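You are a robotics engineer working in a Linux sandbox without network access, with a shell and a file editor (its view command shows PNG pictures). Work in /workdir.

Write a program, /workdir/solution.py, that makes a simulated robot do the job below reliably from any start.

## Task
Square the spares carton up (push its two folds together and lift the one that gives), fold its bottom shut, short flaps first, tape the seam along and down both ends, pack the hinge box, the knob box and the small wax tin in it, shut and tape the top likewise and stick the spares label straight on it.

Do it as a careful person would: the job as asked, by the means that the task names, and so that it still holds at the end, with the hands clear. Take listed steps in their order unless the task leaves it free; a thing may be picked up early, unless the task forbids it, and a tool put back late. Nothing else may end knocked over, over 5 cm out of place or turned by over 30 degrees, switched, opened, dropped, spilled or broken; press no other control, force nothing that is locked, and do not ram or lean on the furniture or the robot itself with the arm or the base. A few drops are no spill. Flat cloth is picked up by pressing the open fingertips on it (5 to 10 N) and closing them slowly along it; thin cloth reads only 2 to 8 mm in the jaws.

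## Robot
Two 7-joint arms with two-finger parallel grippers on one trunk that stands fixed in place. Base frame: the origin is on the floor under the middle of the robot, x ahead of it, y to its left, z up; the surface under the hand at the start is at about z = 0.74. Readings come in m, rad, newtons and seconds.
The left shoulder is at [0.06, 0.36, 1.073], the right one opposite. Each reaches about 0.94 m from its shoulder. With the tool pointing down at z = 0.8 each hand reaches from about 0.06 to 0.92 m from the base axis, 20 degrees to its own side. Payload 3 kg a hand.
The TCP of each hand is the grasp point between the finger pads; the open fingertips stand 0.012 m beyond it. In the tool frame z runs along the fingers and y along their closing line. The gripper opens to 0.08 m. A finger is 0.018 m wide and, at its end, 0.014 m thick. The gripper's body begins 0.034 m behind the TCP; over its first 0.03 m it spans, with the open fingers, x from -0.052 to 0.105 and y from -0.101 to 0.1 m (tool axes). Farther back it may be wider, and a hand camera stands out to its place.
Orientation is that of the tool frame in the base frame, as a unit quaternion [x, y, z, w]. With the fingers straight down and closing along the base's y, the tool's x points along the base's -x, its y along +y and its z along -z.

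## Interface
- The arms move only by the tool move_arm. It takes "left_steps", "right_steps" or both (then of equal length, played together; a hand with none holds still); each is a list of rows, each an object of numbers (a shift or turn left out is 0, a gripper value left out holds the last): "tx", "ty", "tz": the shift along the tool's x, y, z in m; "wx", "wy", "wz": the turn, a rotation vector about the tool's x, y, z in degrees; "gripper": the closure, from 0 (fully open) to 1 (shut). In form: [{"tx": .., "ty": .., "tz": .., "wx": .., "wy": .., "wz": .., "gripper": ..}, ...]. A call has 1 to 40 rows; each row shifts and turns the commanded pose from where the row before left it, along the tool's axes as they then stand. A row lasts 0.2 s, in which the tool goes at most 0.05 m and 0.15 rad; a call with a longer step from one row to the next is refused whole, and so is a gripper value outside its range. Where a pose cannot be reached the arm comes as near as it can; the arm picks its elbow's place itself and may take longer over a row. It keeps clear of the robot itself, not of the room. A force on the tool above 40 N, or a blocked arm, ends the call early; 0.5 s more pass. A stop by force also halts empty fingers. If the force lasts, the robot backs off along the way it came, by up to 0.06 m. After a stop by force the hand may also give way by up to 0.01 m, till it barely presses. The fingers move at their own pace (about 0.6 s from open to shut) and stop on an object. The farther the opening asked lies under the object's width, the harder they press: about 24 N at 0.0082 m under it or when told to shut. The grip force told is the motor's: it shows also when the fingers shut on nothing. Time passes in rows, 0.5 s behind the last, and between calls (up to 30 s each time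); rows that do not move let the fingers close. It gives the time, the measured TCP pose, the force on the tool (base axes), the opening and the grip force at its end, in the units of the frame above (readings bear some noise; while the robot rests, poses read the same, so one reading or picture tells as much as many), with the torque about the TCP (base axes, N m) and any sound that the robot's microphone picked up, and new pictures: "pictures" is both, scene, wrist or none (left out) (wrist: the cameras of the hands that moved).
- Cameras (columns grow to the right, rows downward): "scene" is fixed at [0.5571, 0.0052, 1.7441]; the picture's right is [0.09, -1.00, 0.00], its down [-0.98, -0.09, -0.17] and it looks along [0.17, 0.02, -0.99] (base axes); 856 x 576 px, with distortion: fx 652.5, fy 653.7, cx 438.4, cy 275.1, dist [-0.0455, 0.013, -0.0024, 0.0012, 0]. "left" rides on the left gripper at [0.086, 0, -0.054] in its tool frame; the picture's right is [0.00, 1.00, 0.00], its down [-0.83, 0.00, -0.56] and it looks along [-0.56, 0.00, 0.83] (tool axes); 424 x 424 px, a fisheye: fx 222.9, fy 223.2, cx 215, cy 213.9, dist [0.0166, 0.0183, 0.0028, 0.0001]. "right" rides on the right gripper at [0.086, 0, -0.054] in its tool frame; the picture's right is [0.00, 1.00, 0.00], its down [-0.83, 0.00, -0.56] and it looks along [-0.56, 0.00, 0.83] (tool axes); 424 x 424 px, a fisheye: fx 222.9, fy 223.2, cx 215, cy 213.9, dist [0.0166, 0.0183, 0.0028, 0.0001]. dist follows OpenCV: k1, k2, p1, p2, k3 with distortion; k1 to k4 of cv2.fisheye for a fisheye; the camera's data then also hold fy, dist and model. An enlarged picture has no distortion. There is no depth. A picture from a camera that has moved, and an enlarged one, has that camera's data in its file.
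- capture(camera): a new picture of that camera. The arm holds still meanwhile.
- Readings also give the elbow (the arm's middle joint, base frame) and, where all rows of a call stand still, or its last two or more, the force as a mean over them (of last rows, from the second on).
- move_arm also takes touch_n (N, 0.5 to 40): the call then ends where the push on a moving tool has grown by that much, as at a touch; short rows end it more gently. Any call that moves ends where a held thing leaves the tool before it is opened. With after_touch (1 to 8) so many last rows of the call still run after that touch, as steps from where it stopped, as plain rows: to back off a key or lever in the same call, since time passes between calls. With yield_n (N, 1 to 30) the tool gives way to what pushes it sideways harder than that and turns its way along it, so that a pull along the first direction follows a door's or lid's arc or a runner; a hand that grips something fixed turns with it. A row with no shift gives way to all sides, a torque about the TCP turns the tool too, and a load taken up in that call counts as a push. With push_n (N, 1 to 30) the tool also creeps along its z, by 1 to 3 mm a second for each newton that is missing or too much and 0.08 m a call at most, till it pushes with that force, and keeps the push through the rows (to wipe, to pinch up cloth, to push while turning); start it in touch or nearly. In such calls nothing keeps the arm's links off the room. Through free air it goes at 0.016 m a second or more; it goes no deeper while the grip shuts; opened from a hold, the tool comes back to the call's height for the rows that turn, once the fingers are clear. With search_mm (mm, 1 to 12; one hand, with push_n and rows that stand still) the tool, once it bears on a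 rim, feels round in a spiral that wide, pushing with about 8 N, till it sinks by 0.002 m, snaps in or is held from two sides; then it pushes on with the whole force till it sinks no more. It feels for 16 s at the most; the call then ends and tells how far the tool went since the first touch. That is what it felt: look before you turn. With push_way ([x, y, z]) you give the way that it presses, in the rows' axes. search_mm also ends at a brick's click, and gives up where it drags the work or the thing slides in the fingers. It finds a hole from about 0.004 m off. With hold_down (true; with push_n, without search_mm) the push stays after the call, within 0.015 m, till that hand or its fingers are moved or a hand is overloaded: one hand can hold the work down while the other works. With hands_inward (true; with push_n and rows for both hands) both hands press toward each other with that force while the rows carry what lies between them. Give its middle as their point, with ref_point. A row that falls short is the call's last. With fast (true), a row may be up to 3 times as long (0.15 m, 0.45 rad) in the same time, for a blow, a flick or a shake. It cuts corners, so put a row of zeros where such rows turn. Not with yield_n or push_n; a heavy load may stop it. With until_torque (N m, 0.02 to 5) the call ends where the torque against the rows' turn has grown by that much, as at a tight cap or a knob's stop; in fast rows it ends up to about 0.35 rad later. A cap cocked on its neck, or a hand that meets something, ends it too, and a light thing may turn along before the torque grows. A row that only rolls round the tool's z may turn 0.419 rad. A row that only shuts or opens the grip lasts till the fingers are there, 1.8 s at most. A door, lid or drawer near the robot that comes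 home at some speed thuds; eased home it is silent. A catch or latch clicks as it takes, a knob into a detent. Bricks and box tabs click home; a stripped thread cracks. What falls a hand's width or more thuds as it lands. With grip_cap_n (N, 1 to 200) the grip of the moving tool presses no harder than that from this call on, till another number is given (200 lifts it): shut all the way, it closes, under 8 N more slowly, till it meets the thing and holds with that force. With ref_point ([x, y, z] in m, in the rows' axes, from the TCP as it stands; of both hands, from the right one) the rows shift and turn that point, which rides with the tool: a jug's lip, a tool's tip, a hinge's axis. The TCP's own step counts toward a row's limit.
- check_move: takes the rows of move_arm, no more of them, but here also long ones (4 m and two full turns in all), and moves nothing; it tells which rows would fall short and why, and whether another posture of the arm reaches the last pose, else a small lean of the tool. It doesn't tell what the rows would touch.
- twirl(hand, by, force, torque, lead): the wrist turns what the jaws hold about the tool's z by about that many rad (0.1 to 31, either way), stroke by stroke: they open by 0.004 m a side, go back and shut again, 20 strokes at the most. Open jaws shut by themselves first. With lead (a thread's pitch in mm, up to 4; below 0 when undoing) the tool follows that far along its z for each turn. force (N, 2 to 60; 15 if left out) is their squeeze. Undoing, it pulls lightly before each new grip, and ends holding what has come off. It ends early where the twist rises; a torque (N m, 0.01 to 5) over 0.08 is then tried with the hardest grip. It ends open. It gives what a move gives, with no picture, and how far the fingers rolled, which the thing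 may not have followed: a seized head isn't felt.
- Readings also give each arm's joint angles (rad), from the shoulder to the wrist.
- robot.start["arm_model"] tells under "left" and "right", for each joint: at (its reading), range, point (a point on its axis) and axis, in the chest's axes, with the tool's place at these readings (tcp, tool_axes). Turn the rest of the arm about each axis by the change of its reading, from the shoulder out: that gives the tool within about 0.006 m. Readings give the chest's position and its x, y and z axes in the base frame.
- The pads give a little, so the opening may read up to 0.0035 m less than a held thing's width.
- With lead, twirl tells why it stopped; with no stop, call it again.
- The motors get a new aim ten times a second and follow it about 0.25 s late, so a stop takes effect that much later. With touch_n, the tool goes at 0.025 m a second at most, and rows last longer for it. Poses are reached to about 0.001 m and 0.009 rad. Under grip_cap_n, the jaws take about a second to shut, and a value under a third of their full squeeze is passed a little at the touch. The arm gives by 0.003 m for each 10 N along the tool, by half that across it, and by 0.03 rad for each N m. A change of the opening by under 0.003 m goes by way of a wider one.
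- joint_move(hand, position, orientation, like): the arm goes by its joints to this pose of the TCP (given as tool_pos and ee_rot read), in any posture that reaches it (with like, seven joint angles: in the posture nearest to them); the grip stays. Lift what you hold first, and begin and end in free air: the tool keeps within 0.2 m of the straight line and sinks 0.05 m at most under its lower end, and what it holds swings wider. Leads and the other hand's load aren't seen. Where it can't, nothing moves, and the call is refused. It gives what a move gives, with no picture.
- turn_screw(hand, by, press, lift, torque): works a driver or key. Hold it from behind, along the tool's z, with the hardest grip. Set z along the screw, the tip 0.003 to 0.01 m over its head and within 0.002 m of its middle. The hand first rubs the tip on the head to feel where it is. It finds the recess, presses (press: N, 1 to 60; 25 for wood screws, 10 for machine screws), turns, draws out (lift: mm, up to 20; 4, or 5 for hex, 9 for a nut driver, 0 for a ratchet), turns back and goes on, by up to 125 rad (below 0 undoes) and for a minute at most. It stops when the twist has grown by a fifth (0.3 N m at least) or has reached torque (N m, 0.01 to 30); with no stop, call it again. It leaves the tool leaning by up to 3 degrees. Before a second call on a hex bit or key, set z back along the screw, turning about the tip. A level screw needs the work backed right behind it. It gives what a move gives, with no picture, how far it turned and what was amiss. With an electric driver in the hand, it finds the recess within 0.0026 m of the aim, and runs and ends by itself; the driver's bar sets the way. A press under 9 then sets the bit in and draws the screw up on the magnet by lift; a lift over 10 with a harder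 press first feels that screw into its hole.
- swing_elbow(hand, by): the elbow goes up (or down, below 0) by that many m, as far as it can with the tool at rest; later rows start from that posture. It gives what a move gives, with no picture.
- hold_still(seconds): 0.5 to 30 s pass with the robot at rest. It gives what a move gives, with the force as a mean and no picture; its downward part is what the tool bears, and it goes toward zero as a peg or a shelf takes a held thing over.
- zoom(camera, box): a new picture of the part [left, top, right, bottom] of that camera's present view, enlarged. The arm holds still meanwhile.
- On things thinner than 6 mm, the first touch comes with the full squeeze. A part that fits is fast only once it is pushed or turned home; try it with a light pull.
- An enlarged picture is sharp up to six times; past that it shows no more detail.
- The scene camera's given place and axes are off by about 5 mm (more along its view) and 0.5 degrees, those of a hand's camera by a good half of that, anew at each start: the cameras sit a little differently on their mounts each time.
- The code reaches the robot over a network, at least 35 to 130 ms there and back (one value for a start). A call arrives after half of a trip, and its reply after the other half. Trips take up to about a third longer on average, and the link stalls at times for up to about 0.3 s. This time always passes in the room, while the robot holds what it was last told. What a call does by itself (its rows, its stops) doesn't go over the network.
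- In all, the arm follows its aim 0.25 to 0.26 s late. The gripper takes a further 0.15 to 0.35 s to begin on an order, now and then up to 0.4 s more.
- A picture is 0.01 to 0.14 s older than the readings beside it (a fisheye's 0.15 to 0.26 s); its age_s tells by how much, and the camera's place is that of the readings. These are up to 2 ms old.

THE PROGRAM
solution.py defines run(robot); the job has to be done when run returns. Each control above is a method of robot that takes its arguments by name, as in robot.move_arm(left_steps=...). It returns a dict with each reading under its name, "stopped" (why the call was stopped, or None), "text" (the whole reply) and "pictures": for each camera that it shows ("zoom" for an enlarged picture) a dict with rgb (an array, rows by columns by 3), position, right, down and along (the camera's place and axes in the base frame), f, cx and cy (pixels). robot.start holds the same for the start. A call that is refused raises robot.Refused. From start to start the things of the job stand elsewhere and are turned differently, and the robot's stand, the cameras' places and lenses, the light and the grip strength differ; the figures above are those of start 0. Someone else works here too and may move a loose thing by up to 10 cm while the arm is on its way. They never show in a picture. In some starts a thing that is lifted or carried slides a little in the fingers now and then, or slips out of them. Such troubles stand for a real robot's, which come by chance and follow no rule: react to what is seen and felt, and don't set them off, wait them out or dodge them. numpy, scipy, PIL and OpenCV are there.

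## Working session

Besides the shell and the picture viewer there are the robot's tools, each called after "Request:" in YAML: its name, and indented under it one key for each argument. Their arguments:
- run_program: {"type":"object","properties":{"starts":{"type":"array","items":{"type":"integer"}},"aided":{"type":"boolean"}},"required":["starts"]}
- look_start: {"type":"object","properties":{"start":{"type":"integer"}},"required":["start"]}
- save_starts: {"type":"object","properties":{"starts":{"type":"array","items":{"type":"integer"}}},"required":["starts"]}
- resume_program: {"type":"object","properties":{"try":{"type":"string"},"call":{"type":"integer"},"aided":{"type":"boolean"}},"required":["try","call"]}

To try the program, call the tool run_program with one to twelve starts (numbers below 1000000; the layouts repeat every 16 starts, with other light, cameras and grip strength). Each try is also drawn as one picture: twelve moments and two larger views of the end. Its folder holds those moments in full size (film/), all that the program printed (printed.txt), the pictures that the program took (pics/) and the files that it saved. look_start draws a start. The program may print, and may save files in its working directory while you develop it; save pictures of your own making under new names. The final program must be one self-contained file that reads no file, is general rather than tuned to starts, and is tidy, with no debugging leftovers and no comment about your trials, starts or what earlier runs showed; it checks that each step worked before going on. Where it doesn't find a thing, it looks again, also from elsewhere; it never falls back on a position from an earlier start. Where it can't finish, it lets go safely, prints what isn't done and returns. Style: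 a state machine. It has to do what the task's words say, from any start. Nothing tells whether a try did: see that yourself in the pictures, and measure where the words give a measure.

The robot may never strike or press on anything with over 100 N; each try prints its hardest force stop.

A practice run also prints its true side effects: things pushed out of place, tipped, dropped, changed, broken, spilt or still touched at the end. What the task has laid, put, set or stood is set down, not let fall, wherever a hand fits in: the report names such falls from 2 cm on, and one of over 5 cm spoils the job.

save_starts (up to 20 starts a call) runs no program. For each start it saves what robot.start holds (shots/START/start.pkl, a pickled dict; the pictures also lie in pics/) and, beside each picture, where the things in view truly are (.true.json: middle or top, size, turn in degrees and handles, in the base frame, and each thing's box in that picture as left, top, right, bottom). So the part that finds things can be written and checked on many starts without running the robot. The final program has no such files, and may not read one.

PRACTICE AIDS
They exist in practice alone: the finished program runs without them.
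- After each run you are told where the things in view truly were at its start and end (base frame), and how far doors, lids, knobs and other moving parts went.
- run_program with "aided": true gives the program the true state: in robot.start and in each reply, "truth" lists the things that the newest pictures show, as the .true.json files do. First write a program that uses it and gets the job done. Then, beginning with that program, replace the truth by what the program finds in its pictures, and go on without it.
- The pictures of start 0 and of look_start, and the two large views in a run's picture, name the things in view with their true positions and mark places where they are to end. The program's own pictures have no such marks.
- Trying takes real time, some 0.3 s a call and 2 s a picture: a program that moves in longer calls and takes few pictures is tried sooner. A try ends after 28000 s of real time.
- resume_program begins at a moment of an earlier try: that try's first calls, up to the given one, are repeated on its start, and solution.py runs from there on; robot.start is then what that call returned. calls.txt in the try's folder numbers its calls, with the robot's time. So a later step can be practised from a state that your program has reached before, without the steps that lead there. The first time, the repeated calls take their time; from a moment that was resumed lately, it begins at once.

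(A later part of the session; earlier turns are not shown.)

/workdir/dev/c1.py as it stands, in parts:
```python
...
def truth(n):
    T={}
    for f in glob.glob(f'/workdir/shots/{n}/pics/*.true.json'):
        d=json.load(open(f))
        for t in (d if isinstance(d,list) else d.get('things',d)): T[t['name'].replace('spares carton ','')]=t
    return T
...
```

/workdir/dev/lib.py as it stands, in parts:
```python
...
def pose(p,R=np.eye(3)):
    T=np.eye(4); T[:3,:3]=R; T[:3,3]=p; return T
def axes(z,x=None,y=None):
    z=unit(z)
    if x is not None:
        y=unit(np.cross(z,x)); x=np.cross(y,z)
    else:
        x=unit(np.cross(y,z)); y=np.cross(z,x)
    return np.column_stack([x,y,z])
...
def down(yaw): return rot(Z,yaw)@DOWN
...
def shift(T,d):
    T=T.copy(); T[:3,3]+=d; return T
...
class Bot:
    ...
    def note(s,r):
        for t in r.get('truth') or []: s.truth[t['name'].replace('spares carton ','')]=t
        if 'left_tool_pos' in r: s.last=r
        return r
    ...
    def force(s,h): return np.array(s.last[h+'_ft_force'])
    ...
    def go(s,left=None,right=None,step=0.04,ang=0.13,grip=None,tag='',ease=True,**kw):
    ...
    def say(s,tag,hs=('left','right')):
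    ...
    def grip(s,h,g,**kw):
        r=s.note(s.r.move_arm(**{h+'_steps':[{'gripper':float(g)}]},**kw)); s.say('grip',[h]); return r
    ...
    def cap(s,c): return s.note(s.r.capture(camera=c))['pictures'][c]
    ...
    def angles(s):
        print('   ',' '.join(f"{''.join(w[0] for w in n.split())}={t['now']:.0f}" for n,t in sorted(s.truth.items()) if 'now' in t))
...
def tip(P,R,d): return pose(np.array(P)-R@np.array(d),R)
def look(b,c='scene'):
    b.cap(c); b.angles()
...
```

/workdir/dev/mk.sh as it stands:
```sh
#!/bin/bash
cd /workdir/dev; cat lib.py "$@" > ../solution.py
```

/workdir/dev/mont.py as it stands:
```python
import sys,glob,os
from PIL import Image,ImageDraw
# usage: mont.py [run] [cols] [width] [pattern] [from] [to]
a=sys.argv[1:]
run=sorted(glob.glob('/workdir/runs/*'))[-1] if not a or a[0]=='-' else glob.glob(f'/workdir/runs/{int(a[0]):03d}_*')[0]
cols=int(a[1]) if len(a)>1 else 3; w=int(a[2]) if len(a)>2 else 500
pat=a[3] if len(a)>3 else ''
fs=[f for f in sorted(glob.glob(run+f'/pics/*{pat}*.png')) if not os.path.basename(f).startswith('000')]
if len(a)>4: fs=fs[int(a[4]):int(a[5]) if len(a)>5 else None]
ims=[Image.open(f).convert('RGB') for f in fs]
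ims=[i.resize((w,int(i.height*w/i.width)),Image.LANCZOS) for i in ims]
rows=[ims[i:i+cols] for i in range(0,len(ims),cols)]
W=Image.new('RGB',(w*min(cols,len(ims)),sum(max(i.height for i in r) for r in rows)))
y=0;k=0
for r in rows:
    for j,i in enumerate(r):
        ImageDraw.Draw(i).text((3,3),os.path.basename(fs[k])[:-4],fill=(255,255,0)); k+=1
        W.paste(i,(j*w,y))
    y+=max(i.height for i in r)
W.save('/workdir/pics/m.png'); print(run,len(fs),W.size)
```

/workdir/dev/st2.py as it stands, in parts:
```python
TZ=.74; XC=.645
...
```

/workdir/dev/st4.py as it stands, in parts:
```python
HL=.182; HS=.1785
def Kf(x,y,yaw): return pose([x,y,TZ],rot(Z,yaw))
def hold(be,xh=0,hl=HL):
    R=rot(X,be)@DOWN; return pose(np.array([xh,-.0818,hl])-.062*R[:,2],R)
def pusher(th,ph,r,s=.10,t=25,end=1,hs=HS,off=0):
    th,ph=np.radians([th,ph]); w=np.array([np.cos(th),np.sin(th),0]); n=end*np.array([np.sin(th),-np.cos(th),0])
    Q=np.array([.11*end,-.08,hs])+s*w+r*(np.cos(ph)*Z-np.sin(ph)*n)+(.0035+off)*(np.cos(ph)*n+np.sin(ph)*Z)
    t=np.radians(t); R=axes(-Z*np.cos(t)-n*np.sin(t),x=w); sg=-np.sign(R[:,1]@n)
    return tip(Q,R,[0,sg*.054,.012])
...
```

Request:
resume_program:
  try: "013_start3"
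  call: 20
  aided: true

```text
start 3: the program ran to its end; ended at 68 s after 26 calls; force stops 2, the hardest at 48 N; side effects: sp carton back bottom is still touched; sp carton left bottom is still touched; picture: runs/014_start3/film.png
truly, at the start (base frame, m): hinge box middle [0.779, 0.282, 0.755], turned 172.0 degrees; spares carton inside top [0.655, 0.0, 0.823], turned -90.0 degrees; knob box middle [0.597, 0.29, 0.758], turned -70.0 degrees; small wax tin middle [0.757, 0.182, 0.757], turned 26.0 degrees; spares label middle [0.815, -0.4, 0.815], turned -90.0 degrees; spares carton back bottom flap middle [0.609, -0.16, 0.751], turned to 0.0 degrees (shut 90.0, open 0.0); spares carton left bottom flap middle [0.613, 0.03, 0.748], turned to 0.0 degrees (shut 90.0, open 0.0); red tape gun middle [0.635, -0.466, 0.769], turned 82.0 degrees; spares carton back wall middle [0.7, -0.16, 0.751], turned to 178.0 degrees (shut 90.0, open 0.0); spares carton front bottom flap middle [0.609, 0.0, 0.742], turned to 0.0 degrees (shut 90.0, open 0.0); spares carton left wall middle [0.7, 0.03, 0.748], turned to 2.0 degrees (shut 90.0, open 0.0); spares carton back top flap middle [0.791, -0.16, 0.751], turned to 0.0 degrees (shut 90.0, open 0.0); label feeder middle [0.841, -0.4, 0.777], turned -90.0 degrees
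truly, at the end (base frame, m): spares carton middle [0.614, 0.027, 0.871], turned -137.0 degrees; hinge box middle [0.779, 0.282, 0.755], turned 172.0 degrees; spares carton inside top [0.669, -0.034, 0.916], turned -137.0 degrees; small wax tin middle [0.757, 0.182, 0.757], turned 26.0 degrees; spares label middle [0.815, -0.4, 0.815], turned -90.0 degrees; spares carton back bottom flap middle [0.714, -0.122, 0.96], turned to -22.7 degrees (shut 90.0, open 0.0); spares carton left bottom flap middle [0.719, 0.019, 0.949], turned to 41.8 degrees (shut 90.0, open 0.0); spares carton left wall middle [0.741, 0.033, 0.871], turned to 80.6 degrees (shut 90.0, open 0.0); spares carton front bottom flap middle [0.611, 0.029, 0.963], turned to -5.5 degrees (shut 90.0, open 0.0); spares carton back wall middle [0.704, -0.11, 0.871], turned to 99.4 degrees (shut 90.0, open 0.0); spares carton right bottom flap middle [0.576, -0.117, 0.959], turned to -0.0 degrees (shut 90.0, open 0.0); spares carton left top flap middle [0.741, 0.034, 0.784], turned to -0.2 degrees (shut 90.0, open 0.0); spares carton front top flap middle [0.613, 0.027, 0.78], turned to -1.3 degrees (shut 90.0, open 0.0); spares carton right wall middle [0.576, -0.117, 0.871], turned to 80.6 degrees (shut 90.0, open 0.0); spares carton back top flap middle [0.702, -0.108, 0.78], turned to 3.2 degrees (shut 90.0, open 0.0); spares carton right top flap middle [0.575, -0.117, 0.784], turned to -0.9 degrees (shut 90.0, open 0.0)
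truly, parts that move: spares carton back bottom flap turns from 90 (shut) to 0 (open) degrees: 0 at the start, -30.2 to 0.4 on the way, -22.7 at the end; spares carton left bottom flap turns from 90 (shut) to 0 (open) degrees: 0 at the start, 0 to 42.4 on the way, 41.8 at the end; spares carton back wall turns from 90 (shut) to 0 (open) degrees: 178 at the start, 45 to 178 on the way, 99.4 at the end; spares carton front bottom flap turns from 90 (shut) to 0 (open) degrees: 0 at the start, -9.4 to 0.1 on the way, -5.5 at the end; spares carton left wall turns from 90 (shut) to 0 (open) degrees: 2 at the start, 2 to 135 on the way, 80.6 at the end; spares carton back top flap turns from 90 (shut) to 0 (open) degrees: 0 at the start, -0.5 to 4.9 on the way, 3.2 at the end; spares carton left top flap turns from 90 (shut) to 0 (open) degrees: 0 at the start, -1.3 to 0 on the way, -0.2 at the end; spares carton front top flap turns from 90 (shut) to 0 (open) degrees: 0 at the start, -3.9 to 3.9 on the way, -1.3 at the end
.] 0.5d F[-0.8 0.1 0.6] w40.0 r:[ 0.5 -0.2 1. ] e[0. 0. 0.] 0.1d F[ 0.3 0. -0.4] w40.0
[42] r:[ 0.529 -0.124 0.883] e[-1. 1. 2.] 0.2d F[ 0.1 -0.4 0.2] w55.9
[44] in r:[ 0.589 -0.124 0.881] e[-1. 1. -0.] 0.3d F[1. 0.5 0.5] w55.9
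[46] grip r:[ 0.589 -0.124 0.882] e[-1. 1. 1.] 0.7d F[0.8 0.5 0.6] w3.2
[49] 90 r:[ 0.719 -0.123 0.985] e[-1. 2. 2.] 0.9d F[ 0.5 -1. 1.9] w3.2
[51] yaw r:[ 0.715 -0.126 0.978] e[-1. 0. 0.] 0.3d F[-0.4 0.6 -2.1] w3.2
    bbf=-15 btf=-0 bw=114 fbf=0 ftf=4 lbf=0 ltf=-1 lw=66 rbf=-0 rtf=1 rw=66
[54] P l:[0.76 0.151 1.04 ] e[-77. 70. 88.] 27.9d F[ 1.3 -0.5 -0.1] w80.0
  RESYNC left [ 0.24  1.04 -0.02  0.49  0.2   1.86 -0.69]
    bbf=-15 btf=-0 bw=114 fbf=0 ftf=4 lbf=0 ltf=-1 lw=66 rbf=-0 rtf=1 rw=66
{'name': 'spares carton left bottom flap', 'centre': [0.75, 0.04, 0.972], 'handles': [[0.763, 0.013, 1.0]], 'moves': 'turns', 'axis': [0.36, -0.92, -0.15], 'pivot': [0.745, 0.045, 0.932], 'now': 0.3, 'shut_open': [90.0, 0.0]} {'name': 'spares carton back bottom flap', 'centre': [0.709, -0.122, 0.962], 'handles': [[0.694, -0.156, 0.992]], 'moves': 'turns', 'axis': [-0.7, -0.71, 0.01], 'pivot': [0.696, -0.11, 0.925], 'now': -15.2, 'shut_open': [90.0, 0.0]}
[54] sq l:[0.76 0.151 1.038] e[24. 77. 88.] 13.8d F[ 0.5 -1. -0.6] w80.0
  RESYNC left [ 0.24  1.04 -0.02  0.49  0.2   1.86 -0.69]
    bbf=-15 btf=-0 bw=114 fbf=0 ftf=4 lbf=0 ltf=-1 lw=66 rbf=-0 rtf=1 rw=66
[59] (25, 35, 45) l:[0.72 0.06 0.942] e[-1. 1. 2.] 0.6d F[-2.1 2.1 7.1] w80.0
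    bbf=-24 btf=2 bw=105 fbf=-5 ftf=-0 lbf=26 ltf=-0 lw=75 rbf=-0 rtf=1 rw=75
[61] (60, 75) l:[0.71 0.05 0.931] e[-2. -0. 10.] 0.8d F[-5.5 1.7 21.9] w80.0
    bbf=-23 btf=4 bw=104 fbf=-9 ftf=-2 lbf=40 ltf=-0 lw=76 rbf=-0 rtf=1 rw=76
[62] (90,) l:[0.709 0.047 0.929] e[-1. -1. 19.] 1.1d F[-8.7 1.7 36.4] w80.1
    bbf=-22 btf=5 bw=103 fbf=-9 ftf=-4 lbf=42 ltf=-0 lw=77 rbf=-0 rtf=1 rw=77
[63] (105, 118) l:[0.711 0.046 0.931] e[-2. -5. 43.] 1.7d F[-2. 0.8 7.6] w80.0 STOP row 2 (left hand): the force on the tool passed its limit at 46
  RESYNC left [ 0.26  0.84  0.14  1.17  0.3   1.35 -0.55]
    bbf=-23 btf=3 bw=101 fbf=-6 ftf=-1 lbf=39 ltf=-0 lw=79 rbf=-0 rtf=1 rw=79
[65] off l:[0.708 0.042 0.928] e[ -5. -9. -57.] 1.9d F[-1.4 -0.6 7.1] w80.0 STOP row 4 (left hand): the force on the tool passed its limit at 48
  RESYNC left [ 0.26  0.84  0.15  1.18  0.3   1.34 -0.55]
    bbf=-23 btf=3 bw=99 fbf=-6 ftf=-1 lbf=42 ltf=-0 lw=81 rbf=-0 rtf=1 rw=81
    bbf=-23 btf=3 bw=99 fbf=-6 ftf=-1 lbf=42 ltf=-0 lw=81 rbf=-0 rtf=1 rw=81
```

```bash
cd /workdir/dev; python3 mont.py - 3 560 scene 1 10
```

```text
/workdir/runs/014_start3 9 (1680, 1128)
```

View /workdir/runs/014_start3/film.png

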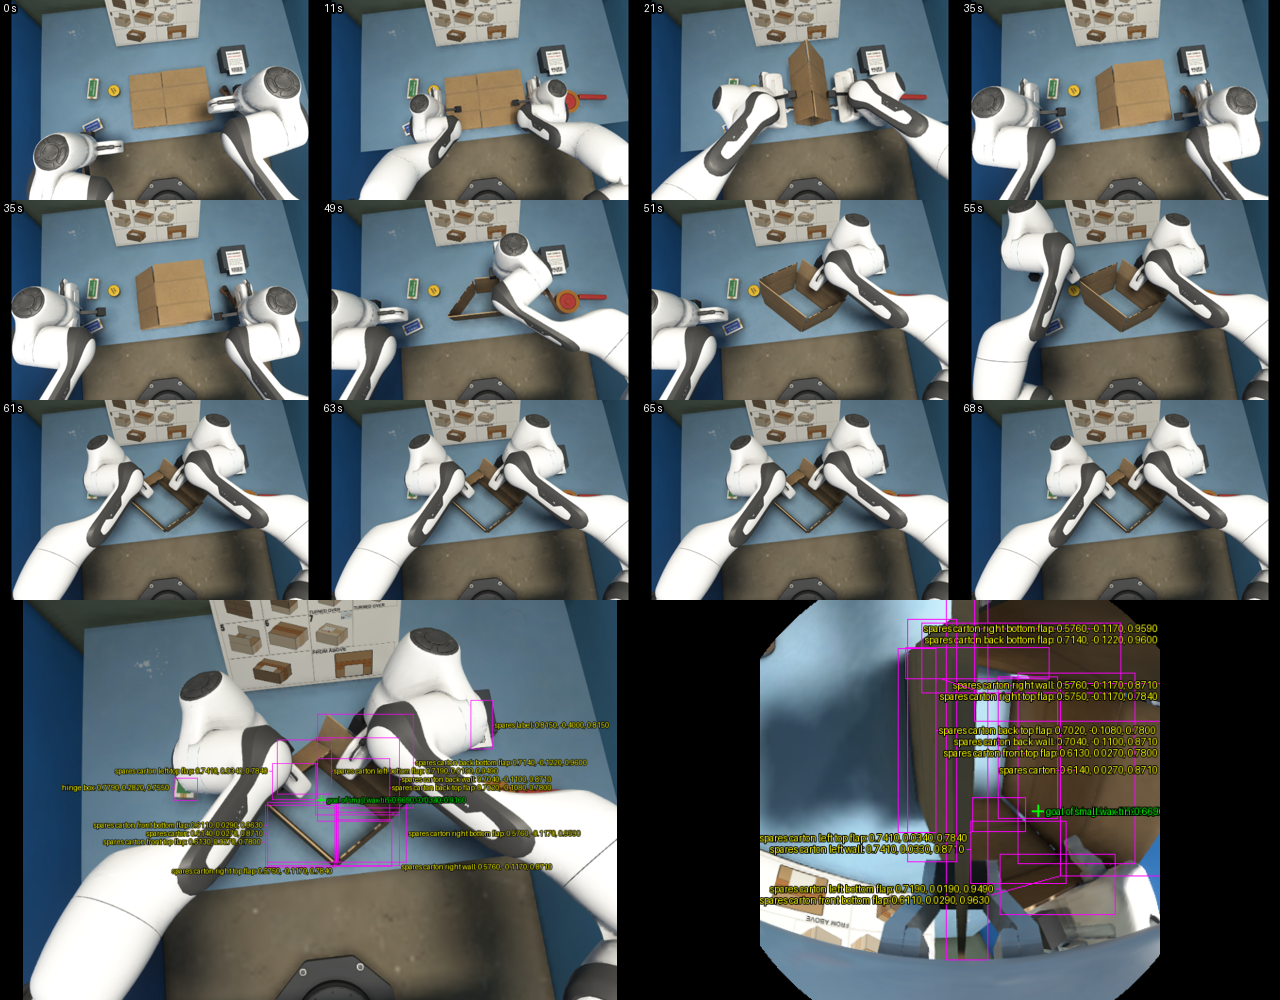

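```bash
cd /workdir/dev; sed -n 19,32p ../runs/014_start3/calls.txt | cut -c1-150
cat > e8.py <<'E'
def run(robot):
    b=Bot(robot); look(b); K=Kf(.64,-.08,90)
    b.cmd['right']=shift(b.cmd['right'],[0,0,-.001]); G=b.cmd['right']
    b.grip('right',.6); b.go(right=pose([G[0,3],G[1,3]-.03,TZ+HL+.062],down(90))); b.grip('right',1)
    b.go(right=shift(K@hold(0,-.03),[0,0,-.002]),step=.015,tag='place'); look(b)
    T=K@pusher(53,0,.045,off=.02)
    b.go(left=[shift(T,[0,0,.08]),T],grip=0,tag='P'); look(b); print(b.truth['left bottom flap'],b.truth['back bottom flap'])
    b.go(left=[K@pusher(th,ph,.045) for th,ph in ((53,0),(60,10),(75,14),(90,16))],step=.01,tag='sq'); look(b); b.say('',['right'])
    for phs in ((25,35,45),(60,75),(90,),(105,118)):
        r=b.go(left=[K@pusher(90,ph,.045) for ph in phs],step=.008,tag=str(phs)); look(b); b.say('',['right'])
        if b.force('left')[2]>15 or r['stopped']: b.cap('left'); return
    b.cap('left')
    b.go(left=[K@pusher(90,ph,.045) for ph in (105,90,70)]+[shift(K@pusher(90,70,.045),[0,0,.06])],step=.012,tag='off'); look(b)
    b.note(robot.hold_still(seconds=3)); look(b); b.cap('left')
E
./mk.sh st2.py st4.py e8.py
```

```text
19 34.9 s move_arm
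20 35.0 s capture
21 35.1 s capture
22 38.5 s move_arm
23 42.5 s move_arm
24 44.2 s move_arm
25 45.6 s move_arm
26 48.6 s move_arm
27 50.9 s move_arm
28 51.0 s capture
29 53.7 s move_arm
30 53.7 s capture
31 54.5 s move_arm
32 54.6 s capture
```

Request:
resume_program:
  try: "014_start3"
  call: 26
  aided: true

```text
start 3: the program ran to its end; ended at 63 s after 15 calls; force stops 0; side effects: sp carton left bottom is still touched; sp carton back bottom is still touched; picture: runs/015_start3/film.png
truly, at the start (base frame, m): hinge box middle [0.779, 0.282, 0.755], turned 172.0 degrees; spares carton inside top [0.655, 0.0, 0.823], turned -90.0 degrees; knob box middle [0.597, 0.29, 0.758], turned -70.0 degrees; small wax tin middle [0.757, 0.182, 0.757], turned 26.0 degrees; spares label middle [0.815, -0.4, 0.815], turned -90.0 degrees; spares carton back bottom flap middle [0.609, -0.16, 0.751], turned to 0.0 degrees (shut 90.0, open 0.0); spares carton left bottom flap middle [0.613, 0.03, 0.748], turned to 0.0 degrees (shut 90.0, open 0.0); red tape gun middle [0.635, -0.466, 0.769], turned 82.0 degrees; spares carton back wall middle [0.7, -0.16, 0.751], turned to 178.0 degrees (shut 90.0, open 0.0); spares carton front bottom flap middle [0.609, 0.0, 0.742], turned to 0.0 degrees (shut 90.0, open 0.0); spares carton left wall middle [0.7, 0.03, 0.748], turned to 2.0 degrees (shut 90.0, open 0.0); spares carton back top flap middle [0.791, -0.16, 0.751], turned to 0.0 degrees (shut 90.0, open 0.0); label feeder middle [0.841, -0.4, 0.777], turned -90.0 degrees
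truly, at the end (base frame, m): spares carton middle [0.559, -0.115, 0.871], turned -89.0 degrees; hinge box middle [0.779, 0.282, 0.755], turned 172.0 degrees; spares carton inside top [0.641, -0.114, 0.916], turned -89.0 degrees; knob box middle [0.597, 0.29, 0.758], turned -70.0 degrees; small wax tin middle [0.757, 0.182, 0.757], turned 26.0 degrees; spares label middle [0.815, -0.4, 0.815], turned -90.0 degrees; spares carton back bottom flap middle [0.722, -0.091, 0.963], turned to -1.4 degrees (shut 90.0, open 0.0); spares carton left bottom flap middle [0.641, -0.009, 0.955], turned to 25.6 degrees (shut 90.0, open 0.0); spares carton left wall middle [0.639, 0.008, 0.871], turned to 97.9 degrees (shut 90.0, open 0.0); spares carton back wall middle [0.721, -0.091, 0.871], turned to 82.2 degrees (shut 90.0, open 0.0); spares carton right bottom flap middle [0.641, -0.215, 0.959], turned to -0.0 degrees (shut 90.0, open 0.0); spares carton left top flap middle [0.639, 0.009, 0.784], turned to -1.0 degrees (shut 90.0, open 0.0); spares carton front bottom flap middle [0.559, -0.115, 0.963], turned to 0.1 degrees (shut 90.0, open 0.0); spares carton right wall middle [0.642, -0.215, 0.871], turned to 97.8 degrees (shut 90.0, open 0.0); spares carton back top flap middle [0.721, -0.091, 0.78], turned to 0.5 degrees (shut 90.0, open 0.0); spares carton front top flap middle [0.56, -0.115, 0.78], turned to 1.3 degrees (shut 90.0, open 0.0)
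truly, parts that move: spares carton back bottom flap turns from 90 (shut) to 0 (open) degrees: 0 at the start, -30 to 0.4 on the way, -1.4 at the end; spares carton left bottom flap turns from 90 (shut) to 0 (open) degrees: 0 at the start, 0 to 25.6 on the way, 25.6 at the end; spares carton back wall turns from 90 (shut) to 0 (open) degrees: 178 at the start, 82.1 to 178 on the way, 82.2 at the end; spares carton front bottom flap turns from 90 (shut) to 0 (open) degrees: 0 at the start, 0 to 0.1 on the way, 0.1 at the end; spares carton left wall turns from 90 (shut) to 0 (open) degrees: 2 at the start, 2 to 97.9 on the way, 97.9 at the end; spares carton back top flap turns from 90 (shut) to 0 (open) degrees: 0 at the start, -0.4 to 0.8 on the way, 0.5 at the end; spares carton right bottom flap turns from 90 (shut) to 0 (open) degrees: -0 at the start, -0 to -0 on the way, -0 at the end; spares carton right wall turns from 90 (shut) to 0 (open) degrees: 55.9 at the start, 21.4 to 97.9 on the way, 97.8 at the end
    bbf=-3 btf=-0 bw=134 fbf=0 ftf=5 lbf=0 lw=46 rbf=-0 rtf=1 rw=46
[50] grip r:[ 0.719 -0.123 0.984] e[ 0. 0. -0.] 0.8d F[ 0.2 0.5 -0.3] w32.0
[51] r:[ 0.719 -0.156 0.983] e[ 1. -2. -1.] 1.1d F[ 0.6 -0.4 0.4] w32.0
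[52] grip r:[ 0.72 -0.155 0.984] e[ 1. -2. -0.] 1.2d F[0.6 0. 2.1] w3.3
[54] place r:[ 0.722 -0.112 0.983] e[ 1. -2. 1.] 1.2d F[ 0.2 -2.3 5.7] w3.2
    bbf=-1 btf=1 bw=110 fbf=0 ftf=2 lbf=0 lw=70 rbf=-0 rtf=1 rw=70
[56] P l:[0.687 0.15 0.951] e[ 1. -2. -1.] 0.3d F[0.1 0.2 0.6] w80.0
    bbf=-1 btf=1 bw=110 fbf=0 ftf=2 lbf=0 ltf=-1 lw=70 rbf=-0 rtf=1 rw=70
{'name': 'spares carton left bottom flap', 'centre': [0.644, 0.047, 0.959], 'handles': [[0.668, 0.038, 0.991]], 'moves': 'turns', 'axis': [0.94, -0.33, 0.0], 'pivot': [0.644, 0.047, 0.918], 'now': 0.3, 'shut_open': [90.0, 0.0]} {'name': 'spares carton back bottom flap', 'centre': [0.722, -0.091, 0.963], 'handles': [[0.723, -0.127, 0.995]], 'moves': 'turns', 'axis': [0.01, -1.0, 0.0], 'pivot': [0.722, -0.091, 0.922], 'now': -0.7, 'shut_open': [90.0, 0.0]}
[60] sq l:[0.62 0.076 0.949] e[-0. 1. -2.] 0.3d F[ 1.3 1.5 -0.6] w79.9
    bbf=-1 btf=0 bw=91 fbf=0 ftf=2 lbf=3 ltf=-1 lw=89 rbf=-0 rtf=1 rw=89
[60] r:[ 0.722 -0.111 0.983] e[ 0. -1. 1.] 1.2d F[-1.9 -1.6 6.1] w3.0
[61] (25, 35, 45) l:[0.622 0.056 0.942] e[2. 2. 1.] 0.6d F[1.8 4. 5.3] w79.9
    bbf=-1 btf=1 bw=82 fbf=0 ftf=1 lbf=9 ltf=-1 lw=98 rbf=-0 rtf=1 rw=98
[61] r:[ 0.722 -0.111 0.983] e[ 0. -1. 1.] 1.1d F[-0.3 -0.8 5.8] w3.0
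[63] (60, 75) l:[0.623 0.046 0.931] e[ 3. 4. 10.] 2.2d F[-1.9 10.4 18.2] w79.9
    bbf=-1 btf=0 bw=82 fbf=0 ftf=1 lbf=26 ltf=-1 lw=98 rbf=-0 rtf=1 rw=98
[63] r:[ 0.723 -0.111 0.983] e[ 1. -1. 1.] 1.3d F[ 2.3 -1.1 5.6] w3.0
```

```bash
cd /workdir
cd dev; cat > e9.py <<'E'
def pusher2(th,ph,r,e,end,t=35,hs=HS,off=0,cam=1):
    th,ph=np.radians([th,ph]); w=np.array([np.cos(th),np.sin(th),0]); n=end*np.array([np.sin(th),-np.cos(th),0])
    Q=np.array([.11*end,0,hs])+end*e*w+r*(np.cos(ph)*Z-np.sin(ph)*n)+(.0035+off)*(np.cos(ph)*n+np.sin(ph)*Z)
    t=np.radians(t); R=axes(-Z*np.cos(t)-n*np.sin(t),x=w); sg=-np.sign(R[:,1]@n)
    return tip(Q,R,[0,sg*.054,.012])
def tube(b):
    b.cap('scene'); b.angles(); T=b.truth; a,c=np.array(T['left wall']['centre']),np.array(T['right wall']['centre']); d=a-c; m=(a+c)/2
    print('   centre',m,'yaw %.1f'%np.degrees(np.arctan2(d[1],d[0])))
    return Kf(m[0],m[1],np.degrees(np.arctan2(d[1],d[0]))),T['left wall']['now']
def run(robot):
    b=Bot(robot); G=b.cmd['right']
    b.go(right=shift(G,[-.01,.06,.004]),step=.015); b.grip('right',.4); b.go(right=[shift(b.cmd['right'],[-.02,-.01,.045]),pose([.6,-.3,1.06],down(0))])
    K,th0=tube(b)
    def both(th,ph,r,off=0): return K@pusher2(th,ph,r,.01,1,off=off),K@pusher2(th,ph,r,.01,-1,off=off)
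    L,R=both(th0,0,.055,.02)
    b.go(left=[shift(L,[0,0,.05]),L],right=[shift(R,[0,0,.05]),R],grip=0,tag='P')
    for rows in ([(th0,0,.055),(th0+3,10,.055)],[(th0+10,20,.055)],[(78,32,.055)],[(85,45,.055)],[(88,60,.053)],[(90,75,.05)],[(90,90,.048)],[(90,105,.048),(90,118,.05)]):
        W=[both(*x) for x in rows]
        r=b.go(left=[w[0] for w in W],right=[w[1] for w in W],step=.008,tag=str(rows[-1])); tube(b)
        if b.force('left')[2]>25 or b.force('right')[2]>25 or r['stopped']: b.cap('left'); return
    b.cap('left')
    W=[both(90,ph,.048) for ph in (105,90,70)]; W.append([shift(w,[0,0,.06]) for w in W[-1]])
    b.go(left=[w[0] for w in W],right=[w[1] for w in W],step=.012,tag='off'); tube(b)
    b.note(robot.hold_still(seconds=3)); tube(b); b.cap('left')
E
sed -i '/^def run/,$d' st4.py; sed -i '/^def run/,$d' st2.py; ./mk.sh st2.py st4.py e9.py
```

```text
(no output)
```

Request:
resume_program:
  try: "014_start3"
  call: 26
  aided: true

```text
start 3: the program ran to its end; ended at 77 s after 27 calls; force stops 0; side effects: none; picture: runs/016_start3/film.png
truly, at the start (base frame, m): hinge box middle [0.779, 0.282, 0.755], turned 172.0 degrees; spares carton inside top [0.655, 0.0, 0.823], turned -90.0 degrees; knob box middle [0.597, 0.29, 0.758], turned -70.0 degrees; small wax tin middle [0.757, 0.182, 0.757], turned 26.0 degrees; spares label middle [0.815, -0.4, 0.815], turned -90.0 degrees; spares carton back bottom flap middle [0.609, -0.16, 0.751], turned to 0.0 degrees (shut 90.0, open 0.0); spares carton left bottom flap middle [0.613, 0.03, 0.748], turned to 0.0 degrees (shut 90.0, open 0.0); red tape gun middle [0.635, -0.466, 0.769], turned 82.0 degrees; spares carton back wall middle [0.7, -0.16, 0.751], turned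 to 178.0 degrees (shut 90.0, open 0.0); spares carton front bottom flap middle [0.609, 0.0, 0.742], turned to 0.0 degrees (shut 90.0, open 0.0); spares carton left wall middle [0.7, 0.03, 0.748], turned to 2.0 degrees (shut 90.0, open 0.0); spares carton back top flap middle [0.791, -0.16, 0.751], turned to 0.0 degrees (shut 90.0, open 0.0); label feeder middle [0.841, -0.4, 0.777], turned -90.0 degrees
truly, at the end (base frame, m): spares carton middle [0.561, -0.023, 0.871], turned -92.0 degrees; hinge box middle [0.779, 0.282, 0.755], turned 172.0 degrees; spares carton inside top [0.642, -0.026, 0.916], turned -92.0 degrees; knob box middle [0.597, 0.29, 0.758], turned -70.0 degrees; small wax tin middle [0.757, 0.182, 0.757], turned 26.0 degrees; spares label middle [0.815, -0.4, 0.815], turned -90.0 degrees; spares carton left bottom flap middle [0.643, 0.044, 0.934], turned to 66.6 degrees (shut 90.0, open 0.0); spares carton right bottom flap middle [0.641, -0.104, 0.933], turned to 68.7 degrees (shut 90.0, open 0.0); spares carton right wall middle [0.637, -0.142, 0.871], turned to 87.0 degrees (shut 90.0, open 0.0); spares carton left wall middle [0.647, 0.081, 0.871], turned to 87.0 degrees (shut 90.0, open 0.0); spares carton front bottom flap middle [0.56, -0.023, 0.963], turned to -1.4 degrees (shut 90.0, open 0.0); spares carton back bottom flap middle [0.73, -0.038, 0.962], turned to -8.9 degrees (shut 90.0, open 0.0); spares carton back wall middle [0.724, -0.038, 0.871], turned to 93.0 degrees (shut 90.0, open 0.0); spares carton right top flap middle [0.637, -0.141, 0.784], turned to 1.3 degrees (shut 90.0, open 0.0); spares carton left top flap middle [0.647, 0.082, 0.784], turned to -1.4 degrees (shut 90.0, open 0.0); spares carton back top flap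 middle [0.724, -0.038, 0.78], turned to -0.2 degrees (shut 90.0, open 0.0)
truly, parts that move: spares carton back bottom flap turns from 90 (shut) to 0 (open) degrees: 0 at the start, -8.9 to 0 on the way, -8.9 at the end; spares carton left bottom flap turns from 90 (shut) to 0 (open) degrees: 0 at the start, 0 to 128.7 on the way, 66.6 at the end; spares carton back wall turns from 90 (shut) to 0 (open) degrees: 178 at the start, 91.7 to 178 on the way, 93 at the end; spares carton front bottom flap turns from 90 (shut) to 0 (open) degrees: 0 at the start, -2.1 to 0.1 on the way, -1.4 at the end; spares carton left wall turns from 90 (shut) to 0 (open) degrees: 2 at the start, 2 to 88.3 on the way, 87 at the end; spares carton back top flap turns from 90 (shut) to 0 (open) degrees: 0 at the start, -0.7 to 1.2 on the way, -0.2 at the end; spares carton right bottom flap turns from 90 (shut) to 0 (open) degrees: -0 at the start, -0 to 131.4 on the way, 68.7 at the end; spares carton right wall turns from 90 (shut) to 0 (open) degrees: 46.4 at the start, 46.4 to 88.3 on the way, 87 at the end
 ] e[ 1. 1. -2.] 0.4d F[1. 3.2 0.9] w79.7 r:[ 0.626 -0.186 0.95 ] e[ 1. -3. -2.] 0.8d F[-0.6 -3.7 0.7] w79.7
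    bbf=-9 btf=0 bw=116 fbf=-1 ftf=1 lbf=8 ltf=-1 lw=64 rbf=8 rtf=1 rw=64
   centre [ 0.6425 -0.0285  0.871 ] yaw 87.7
[61] (70.9, 20, 0.055) l:[0.653 0.12 0.95 ] e[ 1. 2. -1.] 0.4d F[0.1 4.7 0.9] w79.5 r:[ 0.636 -0.18 0.948] e[ 2. -5. -2.] 0.5d F[ 0.1 -5.7 -0.2] w79.6
    bbf=-9 btf=1 bw=106 fbf=-2 ftf=1 lbf=14 ltf=-1 lw=74 rbf=17 rtf=1 rw=74
   centre [ 0.6425 -0.031   0.872 ] yaw 88.7
[63] (78, 32, 0.055) l:[0.646 0.109 0.944] e[ 1. 1. -2.] 0.2d F[0.2 5.7 0.2] w79.5 r:[ 0.644 -0.169 0.944] e[ 3. -4. -2.] 0.7d F[ 0.3 -6.6 -0.5] w79.6
    bbf=-9 btf=1 bw=98 fbf=-2 ftf=1 lbf=29 ltf=-1 lw=82 rbf=30 rtf=1 rw=82
   centre [ 0.6435 -0.03    0.872 ] yaw 89.2
[64] (85, 45, 0.055) l:[0.641 0.1 0.938] e[ 1. 3. -1.] 0.1d F[-1.2 6. 0.9] w79.5 r:[ 0.649 -0.159 0.938] e[ 3. -4. -1.] 0.6d F[ 0.8 -6.5 0.8] w79.6
    bbf=-9 btf=1 bw=94 fbf=-2 ftf=1 lbf=43 ltf=-1 lw=86 rbf=41 rtf=1 rw=86
   centre [ 0.6435 -0.028   0.872 ] yaw 88.7
[66] (88, 60, 0.053) l:[0.639 0.09 0.928] e[1. 1. 1.] 0.4d F[-0.1 3.6 4. ] w79.9 r:[ 0.649 -0.15 0.928] e[ 1. -3. 1.] 0.6d F[ 2.4 -2.7 5. ] w80.0
    bbf=-9 btf=-0 bw=92 fbf=-2 ftf=2 lbf=58 ltf=-1 lw=88 rbf=58 rtf=1 rw=88
   centre [ 0.6425 -0.029   0.871 ] yaw 88.2
[67] (90, 75, 0.05) l:[0.639 0.085 0.915] e[ 0. -1. 1.] 0.5d F[-1.6 1. 4.3] w79.9 r:[ 0.649 -0.145 0.916] e[ 1. -3. 2.] 0.2d F[ 2.1 -0.4 6.5] w80.0
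    bbf=-9 btf=-0 bw=92 fbf=-2 ftf=2 lbf=78 ltf=-1 lw=88 rbf=76 rtf=1 rw=88
   centre [ 0.6425 -0.029   0.871 ] yaw 87.7
[69] (90, 90, 0.048) l:[0.638 0.084 0.902] e[ 0. -1. 1.] 0.5d F[-1.4 -2.2 4.4] w79.9 r:[ 0.649 -0.144 0.901] e[ 1. -2. 0.] 0.3d F[2.1 0.7 4.6] w80.0
    bbf=-9 btf=-1 bw=92 fbf=-2 ftf=2 lbf=96 ltf=-1 lw=88 rbf=99 rtf=1 rw=88
   centre [ 0.6425 -0.029   0.871 ] yaw 87.7
[70] (90, 118, 0.05) l:[0.638 0.087 0.878] e[-0. -0. 1.] 0.4d F[ 0.4 -1.1 3.9] w79.9 r:[ 0.649 -0.146 0.877] e[ 1. -2. 0.] 0.4d F[0.6 0.3 2.7] w80.0
    bbf=-9 btf=-1 bw=92 fbf=-2 ftf=2 lbf=129 ltf=-1 lw=88 rbf=131 rtf=1 rw=88
   centre [ 0.6425 -0.029   0.871 ] yaw 87.7
[73] off l:[0.639 0.088 0.976] e[ 0. -1. -2.] 0.3d F[-0.8 0.2 0. ] w79.9 r:[ 0.648 -0.148 0.975] e[ 0. -2. -2.] 0.6d F[ 0.3 -0.4 -0.4] w80.0
    bbf=-9 btf=-0 bw=93 fbf=-1 ftf=1 lbf=67 ltf=-1 lw=87 rbf=69 rtf=1 rw=87
   centre [ 0.642  -0.0305  0.871 ] yaw 87.4
    bbf=-9 btf=-0 bw=93 fbf=-1 ftf=1 lbf=67 ltf=-1 lw=87 rbf=69 rtf=1 rw=87
   centre [ 0.642  -0.0305  0.871 ] yaw 87.4
```

```bash
cd /workdir; ls dev runs
```

```text
dev:
c1.py
e1.py
e2.py
e3.py
e4.py
e5.py
e6.py
e7.py
e8.py
e9.py
k1.py
k2.py
k3.py
kin.py
lib.py
mk.sh
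mont.py
rect.py
st1.py
st2.py
st3.py
st4.py

runs:
002_start6
003_start3
004_start12
005_start12
006_start12
007_start3
008_start3
009_start3
010_start12
011_start12
012_start12
012_start3
013_start12
013_start3
014_start3
015_start3
016_start3
```

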